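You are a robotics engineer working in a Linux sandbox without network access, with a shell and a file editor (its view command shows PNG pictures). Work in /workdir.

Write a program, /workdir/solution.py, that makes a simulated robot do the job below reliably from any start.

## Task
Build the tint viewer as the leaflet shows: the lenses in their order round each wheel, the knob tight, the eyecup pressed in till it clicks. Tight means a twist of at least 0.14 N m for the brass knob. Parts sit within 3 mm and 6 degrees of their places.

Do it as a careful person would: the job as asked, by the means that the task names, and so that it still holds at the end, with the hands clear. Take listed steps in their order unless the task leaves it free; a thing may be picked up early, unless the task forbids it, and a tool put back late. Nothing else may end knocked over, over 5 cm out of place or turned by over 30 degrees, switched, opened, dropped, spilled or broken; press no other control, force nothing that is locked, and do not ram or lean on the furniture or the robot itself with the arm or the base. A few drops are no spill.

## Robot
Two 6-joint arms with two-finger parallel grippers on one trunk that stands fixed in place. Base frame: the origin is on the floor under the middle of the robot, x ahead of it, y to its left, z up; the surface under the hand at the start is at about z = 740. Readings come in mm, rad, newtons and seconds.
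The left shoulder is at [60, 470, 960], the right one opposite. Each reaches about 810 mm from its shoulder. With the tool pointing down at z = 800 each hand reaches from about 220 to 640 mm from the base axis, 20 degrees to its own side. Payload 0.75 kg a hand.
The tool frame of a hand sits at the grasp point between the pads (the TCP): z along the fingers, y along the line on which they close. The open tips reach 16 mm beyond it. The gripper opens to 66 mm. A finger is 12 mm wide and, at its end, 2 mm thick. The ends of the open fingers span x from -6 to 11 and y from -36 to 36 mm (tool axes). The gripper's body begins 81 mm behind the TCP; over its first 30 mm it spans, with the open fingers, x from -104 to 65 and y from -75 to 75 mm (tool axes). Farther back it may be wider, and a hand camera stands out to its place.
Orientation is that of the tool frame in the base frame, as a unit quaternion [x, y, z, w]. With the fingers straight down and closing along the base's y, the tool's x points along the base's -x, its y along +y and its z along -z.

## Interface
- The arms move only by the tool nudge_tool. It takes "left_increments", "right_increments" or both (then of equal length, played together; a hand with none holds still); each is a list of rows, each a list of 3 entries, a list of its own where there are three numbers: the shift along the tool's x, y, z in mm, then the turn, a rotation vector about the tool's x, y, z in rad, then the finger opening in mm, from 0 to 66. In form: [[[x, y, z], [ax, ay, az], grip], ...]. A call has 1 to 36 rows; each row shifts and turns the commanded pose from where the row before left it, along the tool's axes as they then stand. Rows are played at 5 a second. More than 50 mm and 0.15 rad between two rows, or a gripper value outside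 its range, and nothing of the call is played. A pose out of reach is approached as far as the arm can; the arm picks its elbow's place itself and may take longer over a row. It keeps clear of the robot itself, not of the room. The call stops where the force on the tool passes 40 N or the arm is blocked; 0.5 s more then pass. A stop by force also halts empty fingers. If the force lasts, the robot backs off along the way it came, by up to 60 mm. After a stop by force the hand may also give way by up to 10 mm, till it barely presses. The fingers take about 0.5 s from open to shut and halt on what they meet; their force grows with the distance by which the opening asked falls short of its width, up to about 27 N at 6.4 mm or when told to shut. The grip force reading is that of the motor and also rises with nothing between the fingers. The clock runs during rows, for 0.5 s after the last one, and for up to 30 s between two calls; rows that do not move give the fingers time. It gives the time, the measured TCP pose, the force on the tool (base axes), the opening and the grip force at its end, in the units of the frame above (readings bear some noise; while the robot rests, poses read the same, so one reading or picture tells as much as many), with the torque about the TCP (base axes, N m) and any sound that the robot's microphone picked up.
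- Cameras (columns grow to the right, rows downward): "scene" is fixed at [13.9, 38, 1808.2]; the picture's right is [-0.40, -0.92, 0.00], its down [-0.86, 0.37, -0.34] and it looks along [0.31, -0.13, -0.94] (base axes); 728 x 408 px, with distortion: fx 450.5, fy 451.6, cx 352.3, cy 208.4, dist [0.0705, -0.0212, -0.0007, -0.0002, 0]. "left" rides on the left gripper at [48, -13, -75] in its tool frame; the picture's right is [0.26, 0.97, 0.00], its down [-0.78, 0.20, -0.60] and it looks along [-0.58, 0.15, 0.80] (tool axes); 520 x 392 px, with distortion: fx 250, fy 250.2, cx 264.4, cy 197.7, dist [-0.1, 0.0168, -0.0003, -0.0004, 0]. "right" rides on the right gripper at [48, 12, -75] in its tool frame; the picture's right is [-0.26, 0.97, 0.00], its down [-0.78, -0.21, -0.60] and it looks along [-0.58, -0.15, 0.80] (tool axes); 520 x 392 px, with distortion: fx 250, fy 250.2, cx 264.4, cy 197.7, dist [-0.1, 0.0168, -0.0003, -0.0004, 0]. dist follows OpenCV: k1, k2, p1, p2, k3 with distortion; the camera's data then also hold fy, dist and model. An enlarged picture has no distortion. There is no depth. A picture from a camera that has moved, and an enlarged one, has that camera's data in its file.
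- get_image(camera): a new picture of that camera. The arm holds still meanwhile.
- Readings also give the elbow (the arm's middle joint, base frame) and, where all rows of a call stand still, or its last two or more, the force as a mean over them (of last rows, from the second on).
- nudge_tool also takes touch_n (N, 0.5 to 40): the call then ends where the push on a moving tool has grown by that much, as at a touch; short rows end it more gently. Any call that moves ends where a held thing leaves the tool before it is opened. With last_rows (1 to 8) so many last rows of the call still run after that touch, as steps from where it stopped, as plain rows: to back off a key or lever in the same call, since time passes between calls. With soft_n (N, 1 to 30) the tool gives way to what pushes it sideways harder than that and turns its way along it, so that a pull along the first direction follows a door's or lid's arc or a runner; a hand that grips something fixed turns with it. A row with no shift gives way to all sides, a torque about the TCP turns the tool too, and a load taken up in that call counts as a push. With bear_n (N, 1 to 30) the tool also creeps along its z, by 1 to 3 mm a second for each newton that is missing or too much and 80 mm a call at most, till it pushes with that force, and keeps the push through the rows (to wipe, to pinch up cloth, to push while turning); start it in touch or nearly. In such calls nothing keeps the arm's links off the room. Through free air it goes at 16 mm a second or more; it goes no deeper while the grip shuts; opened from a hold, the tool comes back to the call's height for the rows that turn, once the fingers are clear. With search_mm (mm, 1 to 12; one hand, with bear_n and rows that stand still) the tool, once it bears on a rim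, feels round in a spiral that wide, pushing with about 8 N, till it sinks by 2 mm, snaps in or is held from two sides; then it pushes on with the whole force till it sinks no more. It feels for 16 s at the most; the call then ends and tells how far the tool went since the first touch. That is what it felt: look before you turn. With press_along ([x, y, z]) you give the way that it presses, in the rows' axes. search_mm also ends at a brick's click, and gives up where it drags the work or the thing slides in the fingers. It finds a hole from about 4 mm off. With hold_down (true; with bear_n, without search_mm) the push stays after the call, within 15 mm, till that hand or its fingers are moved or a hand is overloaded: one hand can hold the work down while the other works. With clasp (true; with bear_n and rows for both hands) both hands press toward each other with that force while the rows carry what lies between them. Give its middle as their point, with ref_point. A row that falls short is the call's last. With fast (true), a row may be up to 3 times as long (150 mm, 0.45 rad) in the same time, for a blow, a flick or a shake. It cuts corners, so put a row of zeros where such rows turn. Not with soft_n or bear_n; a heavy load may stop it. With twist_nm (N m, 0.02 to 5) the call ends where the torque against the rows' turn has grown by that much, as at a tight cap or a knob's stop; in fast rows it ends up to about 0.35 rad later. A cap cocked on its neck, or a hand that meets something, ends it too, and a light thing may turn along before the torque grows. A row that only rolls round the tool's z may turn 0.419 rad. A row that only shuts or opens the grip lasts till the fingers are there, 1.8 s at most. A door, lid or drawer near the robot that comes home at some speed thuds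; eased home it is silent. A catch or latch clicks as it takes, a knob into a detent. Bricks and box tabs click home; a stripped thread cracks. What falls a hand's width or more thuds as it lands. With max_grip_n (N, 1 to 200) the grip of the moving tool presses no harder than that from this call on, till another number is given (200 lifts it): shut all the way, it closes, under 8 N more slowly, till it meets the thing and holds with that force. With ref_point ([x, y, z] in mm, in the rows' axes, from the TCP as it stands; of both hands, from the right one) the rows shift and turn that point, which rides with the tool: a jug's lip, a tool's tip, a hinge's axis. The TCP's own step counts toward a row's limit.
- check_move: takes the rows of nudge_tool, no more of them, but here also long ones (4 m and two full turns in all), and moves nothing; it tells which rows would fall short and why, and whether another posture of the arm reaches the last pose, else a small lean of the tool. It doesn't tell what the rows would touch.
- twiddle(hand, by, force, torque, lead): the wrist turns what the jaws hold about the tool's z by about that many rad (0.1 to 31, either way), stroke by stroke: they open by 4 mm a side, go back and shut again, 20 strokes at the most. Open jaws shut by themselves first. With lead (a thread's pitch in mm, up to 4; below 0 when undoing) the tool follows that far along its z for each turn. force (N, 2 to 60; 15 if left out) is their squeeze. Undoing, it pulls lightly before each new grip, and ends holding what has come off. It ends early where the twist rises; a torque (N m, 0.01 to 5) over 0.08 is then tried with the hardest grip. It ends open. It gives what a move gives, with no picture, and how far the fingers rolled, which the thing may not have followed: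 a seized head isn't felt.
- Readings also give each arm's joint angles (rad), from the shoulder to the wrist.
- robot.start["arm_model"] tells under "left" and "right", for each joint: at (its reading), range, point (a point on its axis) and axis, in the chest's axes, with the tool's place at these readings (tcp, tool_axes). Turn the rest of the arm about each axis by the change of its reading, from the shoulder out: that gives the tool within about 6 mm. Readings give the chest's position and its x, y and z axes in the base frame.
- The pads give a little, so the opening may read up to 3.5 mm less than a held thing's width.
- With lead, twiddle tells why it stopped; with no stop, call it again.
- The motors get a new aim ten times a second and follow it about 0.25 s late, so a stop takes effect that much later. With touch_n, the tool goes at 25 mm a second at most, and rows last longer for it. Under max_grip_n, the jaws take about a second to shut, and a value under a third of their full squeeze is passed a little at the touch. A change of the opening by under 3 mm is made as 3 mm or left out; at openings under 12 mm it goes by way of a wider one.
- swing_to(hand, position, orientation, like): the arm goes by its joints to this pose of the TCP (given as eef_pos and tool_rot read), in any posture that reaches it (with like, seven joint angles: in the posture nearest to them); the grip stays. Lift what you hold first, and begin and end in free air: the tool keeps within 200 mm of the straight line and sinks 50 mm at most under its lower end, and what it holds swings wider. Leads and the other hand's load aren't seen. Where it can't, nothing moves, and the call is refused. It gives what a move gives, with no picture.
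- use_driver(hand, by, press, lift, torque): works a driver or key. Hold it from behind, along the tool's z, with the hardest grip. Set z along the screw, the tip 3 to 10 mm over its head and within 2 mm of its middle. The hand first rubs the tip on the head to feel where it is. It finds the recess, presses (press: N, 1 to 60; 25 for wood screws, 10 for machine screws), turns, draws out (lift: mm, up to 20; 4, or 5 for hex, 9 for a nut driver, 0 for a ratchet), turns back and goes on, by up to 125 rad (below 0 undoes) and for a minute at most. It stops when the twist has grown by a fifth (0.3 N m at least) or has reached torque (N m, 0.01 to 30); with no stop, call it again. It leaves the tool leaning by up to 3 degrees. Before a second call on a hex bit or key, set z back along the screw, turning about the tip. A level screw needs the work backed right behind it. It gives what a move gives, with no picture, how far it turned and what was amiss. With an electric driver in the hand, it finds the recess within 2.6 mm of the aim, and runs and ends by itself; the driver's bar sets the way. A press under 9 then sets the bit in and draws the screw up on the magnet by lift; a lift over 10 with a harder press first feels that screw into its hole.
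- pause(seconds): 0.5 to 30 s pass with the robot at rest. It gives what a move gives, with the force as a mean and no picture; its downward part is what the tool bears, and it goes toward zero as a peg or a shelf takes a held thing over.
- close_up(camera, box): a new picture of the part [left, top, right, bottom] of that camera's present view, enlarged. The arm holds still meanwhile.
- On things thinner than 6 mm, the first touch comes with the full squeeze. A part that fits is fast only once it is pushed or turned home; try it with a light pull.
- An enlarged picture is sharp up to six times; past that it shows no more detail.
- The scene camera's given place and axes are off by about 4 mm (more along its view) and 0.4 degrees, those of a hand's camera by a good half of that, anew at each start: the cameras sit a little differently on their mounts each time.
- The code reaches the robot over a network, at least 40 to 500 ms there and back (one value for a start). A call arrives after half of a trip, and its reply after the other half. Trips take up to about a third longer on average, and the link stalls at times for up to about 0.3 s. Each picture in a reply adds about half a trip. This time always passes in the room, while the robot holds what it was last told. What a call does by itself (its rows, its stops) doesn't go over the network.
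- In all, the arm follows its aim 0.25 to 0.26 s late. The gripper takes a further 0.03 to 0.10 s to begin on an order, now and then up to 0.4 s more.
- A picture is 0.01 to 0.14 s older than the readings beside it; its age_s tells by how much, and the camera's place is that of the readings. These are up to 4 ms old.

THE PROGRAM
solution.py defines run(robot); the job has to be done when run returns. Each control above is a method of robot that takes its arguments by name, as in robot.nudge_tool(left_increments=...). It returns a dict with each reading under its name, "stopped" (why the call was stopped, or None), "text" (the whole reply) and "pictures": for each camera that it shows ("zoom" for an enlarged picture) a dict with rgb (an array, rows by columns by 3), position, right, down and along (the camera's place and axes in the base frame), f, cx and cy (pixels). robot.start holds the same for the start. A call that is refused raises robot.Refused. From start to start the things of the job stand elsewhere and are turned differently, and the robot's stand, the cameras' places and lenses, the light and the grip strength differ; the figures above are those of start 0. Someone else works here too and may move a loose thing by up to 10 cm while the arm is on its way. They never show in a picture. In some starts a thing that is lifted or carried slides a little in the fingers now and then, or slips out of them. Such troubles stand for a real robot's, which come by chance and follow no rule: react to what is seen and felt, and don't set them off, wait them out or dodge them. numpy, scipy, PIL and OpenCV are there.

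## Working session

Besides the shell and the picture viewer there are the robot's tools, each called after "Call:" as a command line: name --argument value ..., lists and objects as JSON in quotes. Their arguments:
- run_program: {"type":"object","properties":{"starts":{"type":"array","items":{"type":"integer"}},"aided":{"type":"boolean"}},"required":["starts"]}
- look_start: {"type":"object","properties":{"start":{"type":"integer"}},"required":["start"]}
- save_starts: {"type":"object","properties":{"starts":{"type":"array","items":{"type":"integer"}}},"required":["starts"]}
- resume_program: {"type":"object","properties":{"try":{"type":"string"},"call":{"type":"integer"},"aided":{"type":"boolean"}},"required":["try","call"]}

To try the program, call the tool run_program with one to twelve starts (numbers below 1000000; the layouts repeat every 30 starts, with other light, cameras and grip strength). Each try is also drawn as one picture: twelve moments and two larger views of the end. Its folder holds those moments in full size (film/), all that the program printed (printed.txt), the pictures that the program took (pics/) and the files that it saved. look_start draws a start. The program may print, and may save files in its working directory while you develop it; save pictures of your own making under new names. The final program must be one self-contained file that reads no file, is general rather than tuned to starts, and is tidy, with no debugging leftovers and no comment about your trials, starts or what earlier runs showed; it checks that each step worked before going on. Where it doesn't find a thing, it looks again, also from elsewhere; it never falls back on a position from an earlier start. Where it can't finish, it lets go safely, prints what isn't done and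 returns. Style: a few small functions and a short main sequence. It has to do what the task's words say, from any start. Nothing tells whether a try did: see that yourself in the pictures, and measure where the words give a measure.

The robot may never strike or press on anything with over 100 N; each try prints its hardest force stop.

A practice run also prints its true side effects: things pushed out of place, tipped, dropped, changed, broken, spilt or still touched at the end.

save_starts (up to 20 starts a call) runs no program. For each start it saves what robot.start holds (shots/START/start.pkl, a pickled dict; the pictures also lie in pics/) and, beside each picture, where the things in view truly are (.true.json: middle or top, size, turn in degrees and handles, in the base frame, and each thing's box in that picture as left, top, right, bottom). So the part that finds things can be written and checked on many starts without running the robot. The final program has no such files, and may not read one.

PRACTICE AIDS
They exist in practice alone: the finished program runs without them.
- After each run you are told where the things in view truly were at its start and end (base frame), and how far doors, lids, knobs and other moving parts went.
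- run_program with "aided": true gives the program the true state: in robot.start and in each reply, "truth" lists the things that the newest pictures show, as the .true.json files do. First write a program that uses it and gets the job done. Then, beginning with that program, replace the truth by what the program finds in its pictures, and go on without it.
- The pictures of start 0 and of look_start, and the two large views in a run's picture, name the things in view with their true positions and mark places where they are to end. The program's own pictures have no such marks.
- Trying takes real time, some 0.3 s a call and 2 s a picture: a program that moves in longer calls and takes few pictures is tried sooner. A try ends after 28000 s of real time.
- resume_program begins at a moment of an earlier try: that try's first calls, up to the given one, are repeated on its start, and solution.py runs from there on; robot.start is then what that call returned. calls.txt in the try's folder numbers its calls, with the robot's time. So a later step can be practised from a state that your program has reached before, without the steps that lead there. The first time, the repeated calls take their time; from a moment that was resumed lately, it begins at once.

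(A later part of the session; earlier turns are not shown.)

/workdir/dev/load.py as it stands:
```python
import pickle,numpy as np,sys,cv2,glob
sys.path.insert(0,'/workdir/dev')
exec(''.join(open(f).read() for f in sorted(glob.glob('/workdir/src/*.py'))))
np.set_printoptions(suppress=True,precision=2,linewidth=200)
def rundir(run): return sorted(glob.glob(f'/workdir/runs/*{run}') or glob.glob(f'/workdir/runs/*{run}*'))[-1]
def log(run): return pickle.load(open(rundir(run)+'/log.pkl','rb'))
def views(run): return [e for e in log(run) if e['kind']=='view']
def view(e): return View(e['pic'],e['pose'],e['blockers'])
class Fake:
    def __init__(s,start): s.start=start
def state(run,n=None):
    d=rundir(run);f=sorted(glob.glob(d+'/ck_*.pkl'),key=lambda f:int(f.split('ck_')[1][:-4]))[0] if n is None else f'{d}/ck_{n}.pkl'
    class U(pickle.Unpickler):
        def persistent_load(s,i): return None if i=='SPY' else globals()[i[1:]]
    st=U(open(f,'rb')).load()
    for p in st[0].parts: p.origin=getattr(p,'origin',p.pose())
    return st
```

```bash
cd /workdir && cat src/g_plan.py src/h_handle.py
```

```text
# ---------------------------------------------------------------- planning

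LEANS = (0, 0.07, 0.14, 0.21, 0.3, 0.4, 0.5, 0.6, 0.7, 0.8, 0.9)
ANY_LEAN = np.arange(-12, 12) * np.pi / 12
STOPOVER = 3.0                         # the cost of setting a part down on the way, in the units of `efforts`


class Seat(Part):
    """A place for a part, on a parent or on the bench, and how deep the part slides down to it."""

    def __init__(self, parent, local, depth=0.0):
        self.parent, self.local, self.depth = parent, local, depth


def turns(shape):
    """The turns about its own axis that a part may have in the fingers."""
    return np.array([upright(0, 0, 0, yaw) for yaw in np.arange(0, 2 * np.pi, np.pi if shape is BRIDGE else np.pi / 12)])


def grips(shape, leans=LEANS):
    """The ways to hold a part, as tool poses in its frame: a row for each place and lean, a column for each turn."""
    heights = (shape.hold, shape.hold + 4.3, min(2 * shape.middle[2] - 2.5, shape.hold + 10))
    return np.array([turns(shape) @ hand_pose((x + np.clip(8 * np.sin(lean), -4, 4), 0,
                                               np.interp(abs(lean), (0, 1, np.pi), heights)), 0, lean)
                     for x in ((0, -36, 36) if shape is BRIDGE else (0,)) for lean in leans])


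def strain(arm, tools, twist=1.3):
    """How awkward these poses are for an arm's joints; infinite if it is stretched out or its wrist may lock."""
    q, stretch = abs(arm.posture(tools)), arm.stretch(tools)
    cost = 0.4 * (q[..., 3] + q[..., 5]) + 6 * np.maximum(0.6 - q[..., 4], 0) + np.maximum(stretch - 560, 0) / 30
    easy = (q < (2.7, 1.15, 3, twist, 2.05, 2.7)).all(-1) & (q[..., 4] > 0.3)
    return np.where(easy & (220 < stretch) & (stretch < 588), cost, np.inf)


def efforts(bench, part, T, holds, rise):
    """For each arm and hold, how awkward it is to hold the part at T and up to `rise` above it."""
    points, tools, gap = bench.obstacles(part, T), T @ holds, part.shape.width + 12
    corners, lean = np.vstack(gripper_bodies(gap)), np.arccos(-tools[..., 2, 2].clip(-1, 1))
    lowest = (tools[..., 2, :3] @ corners.T + 0.1 * corners[:, 2]).min(-1) + tools[..., 2, 3]
    off_middle = norm((holds[..., :3, :3] @ TIP + holds[..., :3, 3])[..., :2], axis=-1)
    cost = np.where(lowest > moved(T, part.shape.skin)[:, 2].min() - 3, 3 * lean + 10 * lean ** 2 + off_middle / 30, np.inf)
    costs = np.array([cost + np.maximum(strain(arm, tools), strain(arm, raised(tools, rise))) for arm in bench.arms])
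    for row, column in zip(*np.nonzero(np.isfinite(costs).any(0))):
        costs[:, row, column] += max(5 - clearance(tools[row, column], gap, points), 0) ** 2 / 4
    return costs


def seating(bench, part, seat, holds):
    """The efforts at a seat; in a leaning hand, a part tends to jam on a long way down."""
    jamming = 0.6 * seat.depth * np.maximum(np.arccos(-holds[..., 2, 2].clip(-1, 1)) - 0.3, 0)
    return efforts(bench, part, seat.pose(), holds, seat.depth + 20) + np.minimum(jamming, 12)


def leg(shape, taking, leaving):
    """The cheapest way from one place to another in one grip: its cost, and (arm, row, column there, column here)."""
    n = taking.shape[-1]
    alike = (np.arange(n)[:, None] - np.arange(n)) * shape.repeat % n == 0
    total = np.where(alike, taking[..., None] + leaving[..., None, :], np.inf)
    choice = np.unravel_index(total.argmin(), total.shape)
    return total[choice], choice


def free_spots(bench, part):
    """Seats on the table and in the trays where a part can be set down; a big one may go back to where it lay."""
    taken = [extent(*thing) for thing in bench.things(part) + bench.stands]
    trays = np.array([extent(TRAY, T) for T in bench.trays])
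    yaws = np.arange(0, 2 * np.pi, np.pi / 4) if part.shape is BRIDGE else [0.0]
    if part.shape.repeat < ROUND:
        yield Seat(None, part.origin)
    for x, y, yaw in itertools.product(bench.front() + np.arange(70, 330, 35), np.arange(-350, 351, 35), yaws):
        own = extent(part.shape, upright(x, y, 0, yaw))
        if min(apart(own, other) for other in taken) > 12:
            if (trays - own).min(1).max() > 14:
                yield Seat(None, upright(x, y, FLOOR, yaw))
            elif (trays.max(0) - own).min() > 0 and min(apart(own, tray) for tray in trays) > 8:
                yield Seat(None, upright(x, y, TABLE, yaw))


def route(bench, part, seat):
    """How a part best gets on toward its seat: the arm, its hold, and where it goes next; None if there is no way."""
    shape = part.shape
    holds = fresh = grips(shape)
    if part.parent in bench.arms:
        holds = (turns(shape) @ inv(part.local))[None]
        taking = np.full((2, *holds.shape[:2]), np.inf)
        taking[bench.arms.index(part.parent), 0, 0] = 0
    else:
        taking = efforts(bench, part, part.pose(), holds, 55)
    best, choice, stop = *leg(shape, taking, seating(bench, part, seat, holds)), seat
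    if best > 8 and np.isfinite(taking).any():
        onward = seating(bench, part, seat, fresh)
        for spot in free_spots(bench, part):
            there = efforts(bench, part, spot.pose(), fresh, 55)
            cost, first = leg(shape, taking, there if holds is fresh else efforts(bench, part, spot.pose(), holds, 55))
            cost += STOPOVER + leg(shape, there, onward)[0]
            if cost < best:
                best, choice, stop = cost, first, spot
    if best > 60:
        return None
    arm, row, start, end = choice
    turn = holds[row, end] @ inv(holds[row, start])
    return bench.arms[arm], holds[row, start], Seat(stop.parent, stop.local @ turn, stop.depth)


def best_hold(bench, part, holds, rise, *poses):
    """The arm and the hold that suit these poses of a part best."""
    costs = sum(efforts(bench, part, T, holds, rise) for T in poses)
    index, row, column = np.unravel_index(costs.argmin(), costs.shape)
    if costs.min() == np.inf:
        raise Mishap("neither hand can get at it")
    return bench.arms[index], holds[row, column]


def resting_place(bench, arm, part):
    """The tool's pose that sets a held part down on the handiest free spot, as level as the hand can hold it."""
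    attitudes = [hand_pose((0, 0, 0), 0, lean) @ part.local for lean in np.arange(-0.7, 0.95, 0.05)]
    for slanted in sorted(attitudes, key=lambda T: -abs(T[2, 2]) - 0.2 * T[2, 2])[::2]:
        points = moved(slanted, part.shape.skin)
        slanted = frame(-np.r_[moved(slanted, part.shape.middle)[:2], points[:, 2].min()]) @ slanted
        holds = (inv(slanted) @ turns(part.shape) @ slanted @ inv(part.local))[None]
        poses = [spot.pose() @ slanted for spot in free_spots(bench, part)]
        costs = np.array([efforts(bench, part, T, holds, 40)[bench.arms.index(arm), 0] for T in poses])
        if costs.min(initial=np.inf) < 30:
            spot, turn = np.unravel_index(costs.argmin(), costs.shape)
            return poses[spot] @ holds[0, turn]
    raise Mishap("there is no place to set it down")


def meeting(bench, part, giver, taker):
    """A part's pose in the air with its top toward the taker, and the taker's hold, across the giver's fingers."""
    poses = frame((bench.front() + 110, 0, 980), (np.pi / 2 * np.sign(giver.shoulder[1]), 0, 0)) @ turns(part.shape)
    across = np.arctan2(part.local[1, 1], part.local[1, 0])
    holds = np.array([hand_pose((0, 0, part.shape.hold), across + turn) for turn in (0, np.pi)])
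    costs = strain(giver, poses @ inv(part.local), 2.8)[:, None] + strain(taker, poses[:, None] @ holds, 2.8)
    row, column = np.unravel_index(costs.argmin(), costs.shape)
    return poses[row], holds[column]


def work_place(bench):
    """The shift along the table that brings the base best within both arms' reach."""
    T = bench.base.pose()
    shifts = np.array(list(itertools.product(np.arange(-200, 41, 5.0), np.arange(-130, 131, 5.0))))
    own, along = extent(BASE, T), shifts @ COMPASS
    allowed = shifts[:, 0] > min(bench.front() - moved(T, BASE.skin)[:, 0].min(), -1)
    for shape, pose in [(TRAY, tray) for tray in bench.trays] + bench.things(*bench.family(bench.base)):
        other = extent(shape, pose)
        allowed &= apart(own + np.maximum(along, 0), other) > min(10, apart(own, other) - 1)
    near, far = np.sort([norm(T[:2, 3] + shifts - arm.shoulder[:2], axis=1) for arm in bench.arms], 0)
    cost = np.maximum(far, 560) + 3 * np.maximum(near - 530, 0) + 0.2 * norm(shifts, axis=1)
    return shifts[np.where(allowed, cost, np.inf).argmin()]


# ---------------------------------------------------------------- handling

STUD = 80.0                            # the height of the axle's end over the base
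TIGHT = 0.14                           # N m


def close_on(bench, arm, part, hold, back):
    """Shuts the fingers on a part, after a look from nearby and one more from the place itself."""
    def look():
        if not bench.sight(arm, part):
            if part.parent is None and part is not bench.top:
                bench.forget(part)
            raise Mishap("it is not where it was")

    look()
    T = part.pose() @ hold
    arm.glide(frame(10 * back) @ T)
    arm.glide(T, 6)
    arm.settle(T)
    look()
    if norm(difference(part.pose() @ hold, arm.pose())[:3]) > 4:
        raise Mishap("the fingers did not get round it")
    arm.grip(0)
    if abs(arm.gap + 1 - part.shape.width) > 3:
        raise Mishap("the fingers did not get hold of it")
    part.put(part.pose(), arm)


def grasp(bench, arm, part, hold):
    arm.opening = min(part.shape.width + 14, 66.0)
    bench.travel(arm, raised(part.pose() @ hold, 55 if part.shape is not BASE else 80))
    close_on(bench, arm, part, hold, np.array([0, 0, 1]))


def withdraw(bench, arm):
    """Straight up: with care as long as the fingers, or what they hold, are among other things."""
    start, part, rise = arm.pose(), bench.held(arm), 16
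    if part and norm(difference(part.pose(), bench.base.pose())[:2]) < (70 if part.shape is BRIDGE else 14):
        rise = max(PLATE + STUD + 6 - part.pose()[2, 3], rise)
    if moved(start, TIP)[2] < CRUISE - 15:
        arm.glide(within_reach(arm, raised(start, rise)))
        if not part:
            arm.go(within_reach(arm, raised(start, 50)))
    if not arm.synced:
        arm.sync()


def check_hold(bench, arm, part):
    """Measures how the part sits in the fingers, where it may have slid or swung; tells whether it shows there."""
    view, fits = arm.look(part.middle(), part.shape.radius + 15), []
    for swing in sorted(np.arange(-10, 11) * min(0.12, 4 / part.shape.radius), key=abs):
        guess = arm.pose() @ frame(TIP, (0, swing, 0)) @ frame(-TIP) @ part.local
        T, quality = view.measure(part.shape, guess, 9, others=bench.things(part))
        fits.append((quality - 0.2 * abs(swing), T))
        if fits[-1][0] > 0.68:
            break
    quality, T = max(fits, key=lambda fit: fit[0])
    if quality > 0.55:
        part.put(T, arm)
    return quality > 0.55


def wriggle(arm, T, radius):
    """Circles round a pose, pressing a little."""
    circle = [stepped(T, np.r_[polar(radius, a), -radius, 0, 0, 0.006 * radius * np.sin(2 * a)])
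              for a in np.arange(0, 7, 0.9)]
    arm.go(*circle, T, pace=10, learn=0)


def lower(arm, T, depth):
    """Brings the tool down to T from `depth` above it, or until the part is so far on that it slides home alone."""
    height = depth + 3
    arm.glide(raised(T, height))
    arm.settle(raised(T, height), 1)
    while height > -1.5:
        height = max(height - (6 if height > depth - 24 else 12), -1.5)
        arm.go(raised(T, height), pace=10, learn=0.1)
        for radius in (1.5, 2.5, 3.5, None):
            left = arm.pose()[2, 3] - T[2, 3]
            if left < max(height, 0) + 2.7 or depth == 0:
                break
            if left < depth - 17 and radius != 1.5:
                return arm.go(raised(T, left), pace=10, learn=0)
            if radius is None:
                raise Mishap("it does not go down")
            wriggle(arm, raised(T, height), radius)


def release(bench, arm, part, parent):
    arm.grip(min(part.shape.width + 9, 66))
    part.put(part.pose(), parent)
    withdraw(bench, arm)


def adopt(bench, part, seat):
    """Counts a part as fitted if it lies level at its seat's height, and tells so; the base may have slid with it."""
    T, goal = part.pose(), seat.pose()
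    miss, turn = difference(T, goal), wrapped(heading(T) - heading(goal), 2 * np.pi / part.shape.repeat)
    if norm(miss[:2]) > 11 or abs(miss[2]) > 3 or tilt(T) > 0.09 or (part.shape is BRIDGE and abs(turn) > 0.2):
        return False
    part.put(goal @ upright(0, 0, 0, turn if part.shape is WHEEL else 0), seat.parent)
    if norm(miss[:2]) > 3:
        bench.base.put(upright(*miss[:2], 0) @ bench.base.pose())
    return True


def check_placed(bench, arm, part, T):
    part.put(T)
    if not bench.sight(arm, part):
        bench.forget(part)
        raise Mishap("it does not show in its place")


def put_aside(bench, arm, part):
    """Sets a held part down gently; it has to be looked for again, as it may settle some other way."""
    T = resting_place(bench, arm, part)
    bench.travel(arm, raised(T, 25))
    arm.glide(T, 8)
    release(bench, arm, part, None)
    bench.forget(part)


def hand_over(bench, part):
    """Passes a part that is held from below to the other hand, which takes it from its top."""
    giver, taker = part.parent, bench.other(part.parent)
    T, hold = meeting(bench, part, giver, taker)
    park(taker)
    giver.go(within_reach(giver, raised(giver.pose(), T[2, 3] - 40 - part.middle()[2])), T @ inv(part.local), pace=30)
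    try:
        check_hold(bench, giver, part)
        taker.opening = part.shape.width + 14.0
        T = part.pose() @ hold
        taker.go(T @ frame((0, 0, -120)), T @ frame((0, 0, -55)))
        close_on(bench, taker, part, hold, -T[:3, 2])
    finally:
        free = bench.other(part.parent)
        free.grip(part.shape.width + 12)
        free.glide(free.pose() @ frame((0, 0, -50)))
        free.go(free.pose() @ frame((0, 0, -50)), parking(free))
        part.parent.go(parking(part.parent), pace=30)


def set_right(bench, part):
    """Gets a part that has fallen over, or has swung in the fingers, into a hold from its top."""
    if part.parent is None:
        arm, hold = best_hold(bench, part, grips(part.shape, ANY_LEAN), 55, part.pose())
        grasp(bench, arm, part, hold)
        withdraw(bench, arm)
    if part.local[2, 2] > 0.6 and part.shape.repeat == ROUND:
        return hand_over(bench, part)
    put_aside(bench, part.parent, part)
    raise Mishap("it had to be set down again")


def approach(bench, arm, part, seat):
    """Brings a held part over its seat and measures both; gives the tool's pose that would seat it."""
    def hover(height=16):
        bench.travel(arm, within_reach(arm, raised(seat.pose() @ inv(part.local), seat.depth + height)))

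    planned = part.local
    hover()
    if not check_hold(bench, arm, part):
        hover(60)
        if not check_hold(bench, arm, part):
            put_aside(bench, arm, part)
            raise Mishap("it does not show in the fingers")
    if tilt(inv(planned) @ part.local) > 0.1:
        raise Mishap("it has swung in the fingers")
    hidden = part.shape is WHEEL and not bench.shaken       # a wheel may hide the base, which has just been seen
    if seat.parent and not bench.sight_work(arm) and not hidden:
        expected = seat.pose()
        bench.find_work(bench.other(arm))
        if norm(difference(seat.pose(), expected)[:2]) > 15:
            raise Mishap("the base has been moved")
        hover()
        bench.sight_work(arm)
    return seat.pose() @ inv(part.local)


def deliver(bench, part, seat):
    """Takes a part to its seat, by way of stopovers if no single grip does for both ends."""
    for _ in range(6):
        if part.parent is None and adopt(bench, part, seat):
            return part
        plan = route(bench, part, seat)
        if plan is None:
            set_right(bench, part)
            continue
        arm, hold, stop = plan
        if part.parent is None:
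            grasp(bench, arm, part, hold)
            withdraw(bench, arm)
        lower(arm, approach(bench, arm, part, stop), stop.depth)
        release(bench, arm, part, None)
        check_placed(bench, arm, part, stop.pose())
    raise Mishap("it does not get into its seat")


def hover_over_work(bench, part, holds, opening):
    """Brings the best suited hand over a part of the assembly; gives its arm and its hold."""
    arm, hold = best_hold(bench, part, holds, 30, part.pose())
    arm.opening = opening
    bench.travel(arm, raised(part.pose() @ hold, 30))
    if not bench.sight_work(arm):
        bench.find_work(arm)
        raise Mishap("the base has moved")
    return arm, hold


def tighten(arm, friction):
    """Turns on in small steps with the hardest grip; tells whether the twist is safely over the one asked for."""
    arm.grip(0)
    twists, most = [0.0] * 2, 0.0
    while len(twists) < 12 and most < TIGHT + 0.07:
        arm.roll(arm.rolled() + 0.05)
        twists.append(arm.twist)
        most = max(most, np.mean(twists[-3:]) - friction)
    return most > TIGHT + 0.02


def screw_home(bench, knob, seat):
    """Runs the knob down its thread stroke by stroke, and tightens it."""
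    arm, hold = hover_over_work(bench, knob, (turns(KNOB) @ hand_pose((-TIP[0], 0, KNOB.hold), 0))[None], 42.0)
    idling = [0.04]                               # the twist that the wrist reads while the knob runs freely
    for _ in range(12):
        arm.roll(-2.6)
        if not bench.sight(arm, knob):
            raise Mishap("it does not show on the axle")
        T = upright(*knob.pose()[:3, 3], heading(arm.pose() @ inv(hold))) @ hold
        arm.glide(T)
        arm.settle(T, 2)
        arm.grip(0, 18)
        tight = arm.roll(2.5, 0.25, twist_nm=0.08) and tighten(arm, np.clip(np.median(idling), 0, 0.08))
        idling.append(arm.twist)
        arm.grip(42)
        if tight:
            withdraw(bench, arm)
            check_placed(bench, arm, knob, seat.pose())
            if adopt(bench, knob, seat):
                return
            raise Mishap("it is tight before it is down")
    raise Mishap("it does not get tight")


def press_home(bench, cup):
    """Presses on the eyecup's rim with the fingers' ends, harder and harder until it clicks."""
    if any(arm.clicked for arm in bench.arms):
        return
    holds = [turns(EYECUP) @ hand_pose((min(40 * lean, 4), 0, 28 + 5 * lean), 0, lean) for lean in LEANS[:5]]
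    arm, hold = hover_over_work(bench, cup, np.array(holds), 33.0)
    T = cup.pose() @ hold
    arm.glide(raised(T, 5))
    arm.settle(raised(T, 5))
    arm.go(raised(T, -2), pace=10, learn=0)
    q = arm.q
    for force in (6, 11, 16, 20, 24, 27, 30, 33, 36):
        clicked = arm.clicked
        arm.push(q, force)
        if clicked or arm.force[2] > 35:
            break
    arm.push(arm.q, 0)
    withdraw(bench, arm)
    if not arm.clicked:
        raise Mishap("it does not click")


def slide(bench, goal):
    """Moves the assembly's top part to the goal without lifting it."""
    part, parent, holds = bench.top, bench.top.parent, grips(bench.top.shape)
    step = inv(part.pose()) @ goal
    if norm(step[:2, 3]) > 1:                     # the jaws push it squarely, so that it cannot slide out of them
        holds = holds[:, abs(holds[0, :, :2, 1] @ step[:2, 3]) > 0.8 * norm(step[:2, 3])]
    arm, hold = best_hold(bench, part, holds, 80 if part is bench.base else 55, part.pose(), goal)
    grasp(bench, arm, part, hold)
    bias = arm.bias.copy()
    try:
        arm.glide(part.pose() @ step @ inv(part.local))
    finally:
        arm.bias = bias
        arm.go(arm.pose(), pace=10, learn=0)
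        release(bench, arm, part, parent)


def recover(bench):
    """After a mishap: notes what has left the fingers, and takes the hands up."""
    bench.shaken = True
    for arm in bench.arms:
        arm.read(arm.robot.pause(seconds=0.5))
        part = bench.held(arm)
        if part is not None and abs(arm.gap + 1 - part.shape.width) > 4:
            bench.forget(part)
        if bench.held(arm) is None and arm.opening == 0:
            arm.grip(min(arm.gap + 10, 66))
        arm.bias[:], arm.synced = 0, False
        withdraw(bench, arm)
```

```bash
cd /workdir && cat src/i_main.py; cat dev/hook.py; cat dev/ed.py
```

```text
# ---------------------------------------------------------------- the job

# The leaflet's order, anticlockwise from above, beginning at the post.
LOWER = ("green", "brown", "grey", "red", "orange", "yellow")
UPPER = ("pink", "purple", "black", "blue", "teal", "cream")


def persist(bench, what, step, *arguments):
    """Does a step, and tries it again after a mishap."""
    trouble = None
    for _ in range(7):
        try:
            if trouble is not None:
                recover(bench)
            return step(bench, *arguments)
        except Mishap as mishap:
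            trouble = mishap
            print(f"{what}: {mishap}")
    raise Unfinished(f"{what}: {trouble}")


def draw_base_near(bench):
    """Draws the base to where both arms reach all of it."""
    for _ in range(2):
        if norm(work_place(bench)) > 20:
            slide(bench, upright(*work_place(bench), 0) @ bench.base.pose())
            bench.find_work(bench.nearest(bench.base.middle()))


def prepare_base(bench):
    """Brings the bare base within reach, and calibrates both arms on it where it then stands."""
    bench.find_work(bench.nearest(bench.base.middle()))
    draw_base_near(bench)
    mark = len(bench.calibration.marks)
    bench.calibration.marks.append(upright(*bench.base.pose()[:2, 3], PLATE, heading(bench.base.pose())))
    for arm in bench.arms:
        bench.travel(arm, cruising(arm, arm.pose()))
        mark = circle_mark(arm, bench.calibration, BASE, mark, [(250, 0.6, 0), (250, -0.6, 0.2)])
    bench.base.put(bench.calibration.marks[mark])


def fit(bench, shape, seat, name=None):
    return deliver(bench, bench.find(shape, seat.pose(), name), seat)


def align_wheel(bench):
    """Turns the top wheel until its first lens is in line with the post."""
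    wheel = bench.top
    for _ in range(4):
        bench.find_work(bench.nearest(wheel.middle()))
        if abs(heading(wheel.local)) < 0.04:
            return
        slide(bench, wheel.pose() @ upright(0, 0, 0, -heading(wheel.local)))
    raise Mishap("it does not stay in line")


def on_axle(bench, height, x=0.0):
    return Seat(bench.base, upright(x, 0, height), STUD - height)


def build_deck(bench, height, colours):
    """A spacer, a wheel, and the wheel's lenses."""
    persist(bench, "spacer", fit, SPACER, on_axle(bench, height))
    persist(bench, "base", draw_base_near)
    wheel = bench.top = persist(bench, "wheel", fit, WHEEL, on_axle(bench, height + 8))
    for colour, place in zip(colours, SEATS):
        persist(bench, colour + " lens", fit, LENS, Seat(wheel, upright(*place, 0), 6), colour)
    persist(bench, "wheel", align_wheel)


def build(bench):
    persist(bench, "calibration", Bench.set_up)
    persist(bench, "parts", Bench.survey)
    persist(bench, "base", prepare_base)
    build_deck(bench, 1, LOWER)
    build_deck(bench, 27, UPPER)
    persist(bench, "spacer", fit, SPACER, on_axle(bench, 53))
    bridge = persist(bench, "bridge", fit, BRIDGE, on_axle(bench, 61, 54))
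    knob = persist(bench, "knob", fit, KNOB, Seat(bridge, upright(-54, 0, 13.5), 6))
    persist(bench, "tightening the knob", screw_home, knob, Seat(bridge, upright(-54, 0, 6)))
    for arm in bench.arms:
        arm.clicked = False
    cup = persist(bench, "eyecup", fit, EYECUP, Seat(bridge, upright(0, 0, 2), 5))
    persist(bench, "pressing the eyecup in", press_home, cup)


def clear_hands(bench):
    """Sets down what a hand still holds, and takes both hands away."""
    for arm in bench.arms:
        try:
            if bench.held(arm):
                put_aside(bench, arm, bench.held(arm))
        except Mishap as mishap:
            print(f"setting a part down: {mishap}")
        try:
            arm.grip(min(arm.gap + 10, 66))
            arm.glide(cruising(arm, arm.pose()), 30)
            arm.go(parking(arm))
        except Mishap as mishap:
            print(f"clearing the hands: {mishap}")


def run(robot):
    bench = Bench([Arm(robot, side) for side in ("left", "right")])
    try:
        build(bench)
        print("The tint viewer is built.")
    except (Unfinished, robot.Refused) as trouble:
        print(f"The tint viewer is not finished, from this step on: {trouble}")
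    clear_hands(bench)
# ---- development logging
import pickle, time, traceback, sys
np.set_printoptions(suppress=True, precision=2, linewidth=200)
LOG=[]
class Spy:
    def __init__(s,r): s.r=r; s.start=r.start; s.Refused=r.Refused; s.n=0; s.t=0; s.last=r.start
    def __getattr__(s,k):
        f=getattr(s.r,k)
        def g(**a):
            r=f(**a); s.n+=1; s.t=r.get('t',s.t)
            if 't' in r: s.last=r
            if r.get('truth'): s.truth=r['truth']
            if r.get('stopped'): dbg('  STOP',k,r['stopped'])
            if k!='close_up':
                for l in r.get('text','').splitlines():
                    if l.strip() and not l.startswith(('t:','left','right','chest')): dbg('  TEXT',l[:300],[x for x in r if not x.startswith(('left','right','chest')) and x not in('t','text','stopped','pictures')])
            LOG.append(dict(kind='call',n=s.n,name=k,args={x:(len(y) if 'incre' in x else y) for x,y in a.items()},r={x:y for x,y in r.items() if x!='pictures'}))
            return r
        return g
_vi=View.__init__
def _vinit(s,picture,pose,blockers=()):
    _vi(s,picture,pose,blockers); s.rec=dict(kind='view',n=SPY.n,pic=picture,pose=pose,blockers=blockers,fits=[],tag=''); LOG.append(s.rec)
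View.__init__=_vinit
_vf=View.fit
def _vfit(s,shape,guess,*a,**k):
    T,q=_vf(s,shape,guess,*a,**k); name=[n for n,v in globals().items() if v is shape]
    others=k.get('others',a[1] if len(a)>1 else ())
    P,_=s.edges(shape,T,others); P=P[s.shows(P)] if len(P) else P
    s.rec['fits'].append(dict(id=len(shape.fixed),name=name[0] if name else '?',guess=guess,T=T,q=q,px=s.pixels(P).astype(np.float32))); return T,q
View.fit=_vfit
_print=print
DBG=open('dbg.txt','w')
def dbg(*a): _print(f'[{SPY.n} {SPY.t:.0f}s]',*a,file=DBG,flush=True)
def print(*a,**k): dbg('!!',*a);_print(f'[{SPY.n}]',*a,**k)
def nm(sh): return [n for n,v in globals().items() if v is sh][0]
def deg(a): return round(float(np.degrees(a)),1)
def wrap(name,after=None,before=None,owner=None):
    f=getattr(owner,name) if owner else globals().get(name)
    if f is None: return
    def g(*a,**k):
        c=before(*a,**k) if before else None
        r=f(*a,**k)
        if after: after(r,c,*a,**k)
        return r
    setattr(owner,name,g) if owner else globals().__setitem__(name,g)
def facing(T): return round(deg(np.arctan2(-T[0,1],T[1,1])))
def d6(A,B):
    d=difference(A,B);return f'{d[:3].round(1)} {np.degrees(d[3:]).round(1)}'
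def lastq(): return round(float(max([f['q'] for f in [e for e in LOG if e['kind']=='view'][-1]['fits']]+[0])),2)
wrap('route',lambda r,c,b,p,s:dbg('route NONE',p.pose()[:3,2:].T) if r is None else dbg('route',r[0].side,'lean',round(float(np.arccos(-r[1][2,2].clip(-1,1))),2),'facing',facing(p.pose()@r[1]),facing(r[2].pose()@r[1]),'from',p.pose()[:3,3].round(),'to',r[2].pose()[:3,3].round(),'' if r[2].parent else 'STOPOVER'))
wrap('sight_work',lambda r,c,b,a:dbg('  work','NONE' if not r else d6(b.top.pose(),c[0]),'post',deg(heading(b.base.pose())-c[1]),'wheel',deg(heading(b.top.local)),[round(float(max(f['q'] for f in g)),2) for _,g in itertools.groupby([e for e in LOG if e['kind']=='view'][-1]['fits'],lambda f:f['id'])]),lambda b,a:(b.top.pose(),heading(b.base.pose())),owner=Bench)
wrap('sight',lambda r,c,b,a,p,*k:None if p is b.top else dbg('  sight',nm(p.shape),'NONE' if not r else d6(p.pose(),c),lastq()),lambda b,a,p:p.pose(),owner=Bench)
0 and wrap('find_post',lambda r,c,b,a:dbg('  post',d6(b.base.pose(),c),lastq()),lambda b,a:b.base.pose(),owner=Bench)
def _pl(r,c,a,*k,**kw): LOG.append(dict(kind='play',n=SPY.n,side=a.side,aim=a.aim.copy(),q=a.q.copy(),pose=a.pose(),force=a.force,torque=np.array(r[a.side+'_torque']),J=a.rates(a.nominal,a.q)))
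wrap('play',_pl,owner=Arm)
wrap('push',lambda r,c,a,q,f:dbg('  push',f,d6(a.pose(),a.pose(q)),a.force,((a.aim-a.q)*1000).round(),'gap',a.gap),owner=Arm)
wrap('roll',lambda r,c,a,g,*k,**kw:dbg('  roll %.2f'%a.rolled(),'twist',a.twist,'lag %.3f'%(a.aim-a.q)[5],difference(a.pose(),c)[:3],a.force,r or '') if g>c0[0] else None,lambda a,*k,**kw:(c0.__setitem__(0,a.rolled()),a.pose())[1],owner=Arm)
c0=[0]
wrap('check_hold',lambda r,c,b,a,p,*k:dbg('  hold',r,d6(p.pose(),c),lastq(),'gap',a.gap),lambda b,a,p,*k:p.pose())
wrap('settle',lambda r,c,a,T,*k,**kw:dbg('  settle',SPY.n-c,d6(a.pose(),T)),lambda *a,**k:SPY.n,owner=Arm)
wrap('grip',lambda r,c,a,o,*k:dbg('  grip',o,'gap',a.gap,d6(a.pose(),c)),lambda a,o,*k:a.pose(),owner=Arm)
LOW=[None]
def _lb(a,T,*k): LOW[0]=(T,[])
def _la(r,c,a,T,*k): dbg('  lower',' '.join(LOW[0][1]),'|',d6(a.pose(),T));LOW[0]=None
wrap('lower',_la,_lb)
def _ga(r,c,a,*P,**k):
    if LOW[0]: d=difference(a.pose(),LOW[0][0]);LOW[0][1].append(('W' if len(P)>3 else '')+f'{P[-1][2,3]-LOW[0][0][2,3]:.0f}>{d[2]:.1f}({norm(d[:2]):.1f})')
wrap('go',_ga,owner=Arm)
def _rb(b):
    if LOW[0]: dbg('  lower failed',' '.join(LOW[0][1]));LOW[0]=None
wrap('recover',None,_rb)
wrap('inspect',lambda r,c,b,a,sh,g,*k,**kw:dbg('inspect',nm(sh),g[:3,3].round(),lastq(),f'+ {b.parts[-1].middle().round()} tilt {deg(tilt(b.parts[-1].pose()))}' if r else ''),None,owner=Bench)
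wrap('work_place',lambda r,c,b:norm(r)>20 and dbg('work_place',r,b.base.pose()[:3,3],deg(heading(b.base.pose()))))
wrap('adjust',lambda r,c,cal:dbg('adjust',r[-1].round(1),'max',r.max().round(1)),owner=Calibration)
STEP=[0];SKIP=[0];RESULTS=[]
_persist=globals().get('persist')
def persist(bench,what,*a):
    STEP[0]+=1
    if STEP[0]<=SKIP[0]: return RESULTS[STEP[0]-1]
    checkpoint(f'step {STEP[0]} {what}',(bench,RESULTS));RESULTS.append(_persist(bench,what,*a));return RESULTS[-1]
def resume(robot):
    bench,res=STATE();res=[None]*globals().get("PAD",0)+res;RESULTS[:]=res;SKIP[0]=len(res)
    for a in bench.arms:a.clicked=getattr(a,'clicked',False)
    build(bench);clear_hands(bench)
_run=globals().get('run')
def run(robot):
    global SPY
    SPY=Spy(robot); SPY.truth=robot.start.get('truth'); LOG.append(dict(kind='start',start=dict(robot.start))); t0=time.time()
    try: (globals().get('test') or (resume if 'STATE' in globals() else _run))(SPY)
    except Exception: print(traceback.format_exc()[-900:])
    finally:
        pickle.dump(LOG,open('log.pkl','wb')); print('real %.0f s, cpu %.0f s'%(time.time()-t0,time.process_time()))
def checkpoint(tag,state):
    import copy
    class P(pickle.Pickler):
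        def persistent_id(s,o):
            if o is SPY: return 'SPY'
            if isinstance(o,Shape):
                for n,v in globals().items():
                    if v is o: return 'G'+n
            if isinstance(o,type) and globals().get(o.__name__) is o and o.__module__==Arm.__module__: return 'G'+o.__name__
    with open(f'ck_{SPY.n}.pkl','wb') as f: P(f).dump(state)
    dbg('== checkpoint',tag)
def restore(b64,n):
    import base64,io,zlib
    class U(pickle.Unpickler):
        def persistent_load(s,i): return SPY if i=='SPY' else globals()[i[1:]]
    SPY.n=n
    st=U(io.BytesIO(zlib.decompress(base64.b64decode(b64)))).load()
    for p in st[0].parts: p.origin=getattr(p,'origin',p.pose())
    return st
def sub(p,a,b,cnt=1):
    p='/workdir/'+p;s=open(p).read();assert s.count(a)>=1,(p,a);open(p,'w').write(s.replace(a,b) if cnt==0 else s.replace(a,b,cnt))
def between(p,a,b,new):
    p='/workdir/'+p;s=open(p).read();i=s.index(a);j=s.index(b,i) if b else len(s);open(p,'w').write(s[:i]+new+s[j:])
A,B,C,D,E,F,G,H,I='src/a_geo.py src/b_shapes.py src/c_view.py src/d_arm.py src/e_calib.py src/f_bench.py src/g_plan.py src/h_handle.py src/i_main.py'.split();HOOK='dev/hook.py'
```

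```bash
cd /workdir && awk -F'[][ ]' '$2>=520' runs/029_start3/dbg.txt | grep -v "settle\|TEXT" | cut -c1-170 | head -90; cat /tmp/t.py; cat /tmp/k.py
```

```text
[522 1368s]   sight EYECUP [-0.1 -0.1 -0.3] [ 0. -0.  0.] 0.97
[523 1370s]   grip 0 gap 39.4 [ 0.3  0.5 -0.4] [ 0.1 -0.2  0. ]
[524 1372s] rev meeting 2.1949186346092016 [364.25 -80.   980.  ]
[526 1379s]   hold True [0.3 0.2 0.1] [0.1 0.1 0.1] 0.93 gap 39.4
[528 1384s]   sight EYECUP [-0.3  1.9 -0.2] [-0.  0.  0.] 0.77
[534 1390s]   sight EYECUP [ 0.4 -0.3  0.4] [-0.   0.   0.2] 0.76
[535 1392s]   grip 0 gap 39.4 [ 0.1 -0.6  0.1] [-0.3  0.2 -0. ]
[536 1393s]   grip 53 gap 53.5 [ 0.3 -0.6 -0.7] [-0.1  0.1 -0.2]
[543 1409s]   hold True [-0.1  0.7 -0.4] [-0.  -0.1 -0.1] 0.73 gap 39.4
[548 1418s]   grip 50 gap 50.5 [ 0.2  0.1 -0. ] [ 0.1 -0.1  0. ]
[550 1421s] put down at [466.42 137.45 767.72] tilt 179.0
[552 1424s]   view 0.7731481481481481
[554 1428s]   view 0.5068493150684932
[554 1428s] == checkpoint rescue EYECUP
[558 1449s] inspect KNOB [491. 126. 754.] 0.53 
[560 1453s] inspect EYECUP [463. 140. 746.] 0.66 + [466. 138. 768.] tilt 174.3
[562 1461s] inspect KNOB [663. -61. 748.] 0.49 
[564 1465s] inspect KNOB [651. -73. 748.] 0.31 
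[569 1485s] inspect KNOB [ 547. -268.  778.] 0.49 
[571 1491s] inspect KNOB [ 266. -177.  772.] 0.45 
[573 1497s] inspect KNOB [443.  79. 766.] 0.34 
[578 1517s] inspect KNOB [684.  81. 748.] 0.37 
[580 1523s] inspect KNOB [684.  33. 748.] 0.53 
[582 1528s] inspect KNOB [695.  97. 760.] 0.53 
[587 1548s] inspect KNOB [ 244. -233.  775.] 0.56 
[589 1553s] inspect KNOB [265. -53. 769.] 0.42 
[591 1557s] inspect KNOB [265. -29. 769.] 0.43 
[596 1577s] inspect KNOB [680. -94. 760.] 0.35 
[598 1584s] inspect KNOB [536. 231. 762.] 0.47 
[600 1590s] inspect KNOB [276. 183. 751.] 0.49 
[605 1608s] inspect KNOB [247. 156. 772.] 0.47 
[607 1612s] inspect KNOB [247. 136. 772.] 0.49 
[609 1619s] inspect KNOB [ 250. -274.  772.] 0.54 
[614 1635s] inspect KNOB [269. -31. 754.] 0.38 
[616 1642s] inspect KNOB [538. 129. 751.] 0.66 
[618 1648s] inspect KNOB [557. 134. 751.] 0.46 
[623 1664s] inspect KNOB [ 565. -282.  745.] 0.49 
[625 1670s] inspect KNOB [ 669. -195.  760.] 0.41 
[627 1675s] inspect KNOB [ 674. -139.  760.] 0.45 
[632 1694s] inspect KNOB [ 647. -136.  748.] 0.48 
[634 1700s] inspect KNOB [668. -82. 748.] 0.43 
[636 1706s] inspect KNOB [693.  12. 748.] 0.38 
[641 1723s] inspect KNOB [ 566. -279.  745.] 0.55 
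[643 1728s] inspect KNOB [ 651. -191.  747.] 0.49 
[645 1734s] inspect KNOB [ 668. -135.  760.] 0.47 
[650 1751s] inspect KNOB [252. 254. 754.] 0.48 
[652 1758s] inspect KNOB [555. 122. 760.] 0.59 
[654 1765s] inspect KNOB [243. 293. 750.] 0.51 
[659 1782s] inspect KNOB [ 565. -283.  745.] 0.51 
[661 1789s] inspect KNOB [ 266. -374.  754.] 0.39 
[663 1794s] inspect KNOB [ 266. -340.  754.] 0.55 
[667 1809s] inspect KNOB [531.  51. 757.] 0.66 + [504.  33. 783.] tilt 116.0
[667 1809s] found KNOB None [504.48  32.9  782.93] 116.0
[670 1820s]   sight KNOB NONE 0.21
[670 1820s] !! EYECUP it is not where it was
[676 1827s] == checkpoint flip LENS
[679 1834s]   sight LENS [ 0.4 -0.2  0.1] [-0.  0.  0.] 0.92
[685 1840s]   sight LENS [ 0.1 -0.1 -0.5] [ 0.  0. -0.] 0.95
[686 1842s]   grip 0 gap 38.3 [-0.8 -0.1 -0.4] [-0.   0.2 -0. ]
[687 1843s] rev meeting 2.199794887291041 [364.25 -80.   980.  ]
[689 1850s]   hold True [-1.4  0.2  0.2] [ 0.   0.1 -0. ] 0.95 gap 38.3
[691 1855s]   sight LENS [ 0.2  2.1 -0. ] [ 0.  -0.  -0.2] 0.92
[697 1861s]   sight LENS [ 0.3 -0.4  0.4] [-0.   0.   0.4] 0.79
[698 1863s]   grip 0 gap 38.3 [ 0.9 -1.  -0.2] [-0.3  0.1 -0.2]
[699 1864s]   grip 52 gap 52.4 [-0.1  0.6 -0.5] [-0.   0.3 -0.2]
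[706 1880s]   hold True [ 0.8  1.  -0.5] [-0.  0. -0.] 0.81 gap 38.3
[712 1890s]   grip 49 gap 49.4 [-0.2 -0.1 -1.4] [-0.1  0.  -0.2]
[714 1892s] put down at [394.83 210.16 751.17] tilt 179.5
[716 1896s]   view 0.8662420382165605
[718 1900s]   view 0.8299319727891157
[718 1900s] == checkpoint rescue LENS
[722 1920s] inspect LENS [395. 210. 758.] 0.88 + [394. 211. 753.] tilt 180.0
[724 1923s] inspect KNOB [248. 153. 754.] 0.61 
[726 1928s] inspect KNOB [267. 134. 754.] 0.52 
[728 1934s] inspect KNOB [267. 223. 754.] 0.47 
[733 1953s] inspect KNOB [ 550. -273.  778.] 0.47 
[735 1958s] inspect KNOB [ 266. -177.  772.] 0.38 
[737 1963s] inspect KNOB [ 266. -107.  772.] 0.69 + [ 220. -166.  889.] tilt 112.8
[737 1963s] found KNOB None [ 219.97 -165.87  888.92] 112.8
[739 1969s]   sight KNOB NONE 0.28
[739 1969s] !! LENS it is not where it was
[743 1973s] !! real 1835 s, cpu 827 s
def rev_meeting(bench, part, giver, taker):
    places = [frame((bench.front() + 110, y, 980), (-np.pi / 2 * np.sign(giver.shoulder[1]), 0, 0)) for y in (-80, 0, 80)]
    poses = np.vstack([place @ turns(part.shape) for place in places])
    across = np.arctan2(part.local[1, 1], part.local[1, 0])
    h = min(2 * part.shape.middle[2] - 2.5, part.shape.hold + 10)
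    closing = inv(part.local)[:3, 1]
    across = np.arctan2(closing[1], closing[0])
    holds = np.array([hand_pose((0, 0, h), across + turn, np.pi) for turn in (0, np.pi)])
    giving = poses @ inv(part.local)
    costs = strain(giver, giving, 2.8)[:, None] + strain(taker, poses[:, None] @ holds, 2.8)
    row, column = np.unravel_index(costs.argmin(), costs.shape)
    dbg('rev meeting', costs.min(), poses[row][:3, 3])
    return poses[row], holds[column]
def test(robot):
    global meeting
    bench, res = STATE(); fwd = meeting
    bench.name_lenses()
    for shape, name in ((KNOB, None), (LENS, 'cream'), (EYECUP, None), (LENS, 'red')):
        try:
            part = [p for p in bench.loose(shape) if p.name == name][0]
            checkpoint('flip ' + nm(shape), (bench, res))
            arm, hold = best_hold(bench, part, grips(shape, [0, 0.07, 0.14, 0.21]), 55, part.pose())
            grasp(bench, arm, part, hold); withdraw(bench, arm)
            meeting = rev_meeting
            hand_over(bench, part)
            meeting = fwd
            arm = part.parent
            T = frame(part.middle(), (np.pi, 0, 0))
            arm.go(hand_pose((340, 0.55 * arm.shoulder[1], 900), 0))
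            check_hold(bench, arm, part)
            put_aside(bench, arm, part)
            p = part.middle()
            dbg('put down at', p, 'tilt', deg(tilt(part.pose())))
            for d, f, l in ((200, 0.5, 0.0), (200, -0.5, 0.3)):
                bench.watch(arm, p, d, arm.bearing(p) + f, l); v = arm.look(p, 32); dbg('  view', v.measure(shape, part.pose(), 12)[1])
            checkpoint('rescue ' + nm(shape), (bench, res))
            bench.survey(); bench.name_lenses()
            part = bench.parts[-1]
            dbg('found', nm(part.shape), part.name, part.middle(), deg(tilt(part.pose())))
            set_right(bench, part)
            arm = part.parent
            arm.go(hand_pose((340, 0.55 * arm.shoulder[1], 900), 0))
            check_hold(bench, arm, part)
            put_aside(bench, arm, part)
            bench.survey(); bench.name_lenses()
            print('righted', nm(shape), deg(tilt(bench.parts[-1].pose())))
        except (Mishap, Unfinished) as m:
            print(nm(shape), m); meeting = fwd
            recover(bench)
            for a in bench.arms:
                if bench.held(a): put_aside(bench, a, bench.held(a))
exec(open('/workdir/dev/load.py').read())
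E={e['n']:e for e in views('029_start3')}
T0=frame((460,141.5,763),(np.pi,0,0))
def best(e,name): return max((f for f in e['fits'] if f['name']==name),key=lambda f:f['q'])
low=[(view(E[n]),T0) for n in (179,181,185,203,212,221,239,257,275)]+[(view(E[n]),best(E[n],'KNOB')['T']) for n in (154,160,169)]
up=[]
for r in ('028_start0','028_start2','028_start13','028_start17','028_start18'):
    L=[e for e in views(r) if any(f['name']=='KNOB' and f['q']>.8 for f in e['fits'])]
    up+=[(view(e),best(e,'KNOB')['T']) for e in L[:4]]
def make(p):
    b,rb,zt,rt,z0,r0,zh,rh=p
    return Shape([arc(0,0,z,r) for z,r in ((18,13.4),(zt,rt),(b,rb),(z0,r0))],[(0,0,15,b,zt+.1,[]),(0,0,8.8,0,b,[])],soles=[arc(0,0,zh,rh)],face=(18,9))
def ev(p,items,loc=False):
    sh=make(p);F=[v.locate(sh,T,6,slack=FREE) if loc else v.fit(sh,T,FREE,reach=(3,2,2)) for v,T in items];return np.array([q for T,q in F]),[T for T,q in F]
p=np.array([4.1,14.7,16.5,14.85,0,8.7,0,4.9])
print(ev([6.1,14.7,16.5,14.85,0,8.8,0,4.4],up)[0])
def both(p):
    a,b=ev(p,low)[0],ev(p,up)[0];return a.mean()+b.mean(),a,b
for rnd in range(3):
    low=list(zip([v for v,T in low],ev(p,low,True)[1]));up=list(zip([v for v,T in up],ev(p,up,True)[1]))
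    s,a,b=both(p);print(p,a,b)
    for k in range(8):
        for d in (1,-1):
            q=p.copy();q[k]+=d*(0.4 if k%2==0 else .2)/(1+rnd*.5);t=both(q)[0]
            if t>s:p,s=q,t;break
print(p,both(p));print(np.array([np.r_[T[:3,3],np.degrees(tilt(T))] for v,T in low]).T);print(np.array([np.r_[T[2,3],np.degrees(tilt(T))] for v,T in up]).T)
```

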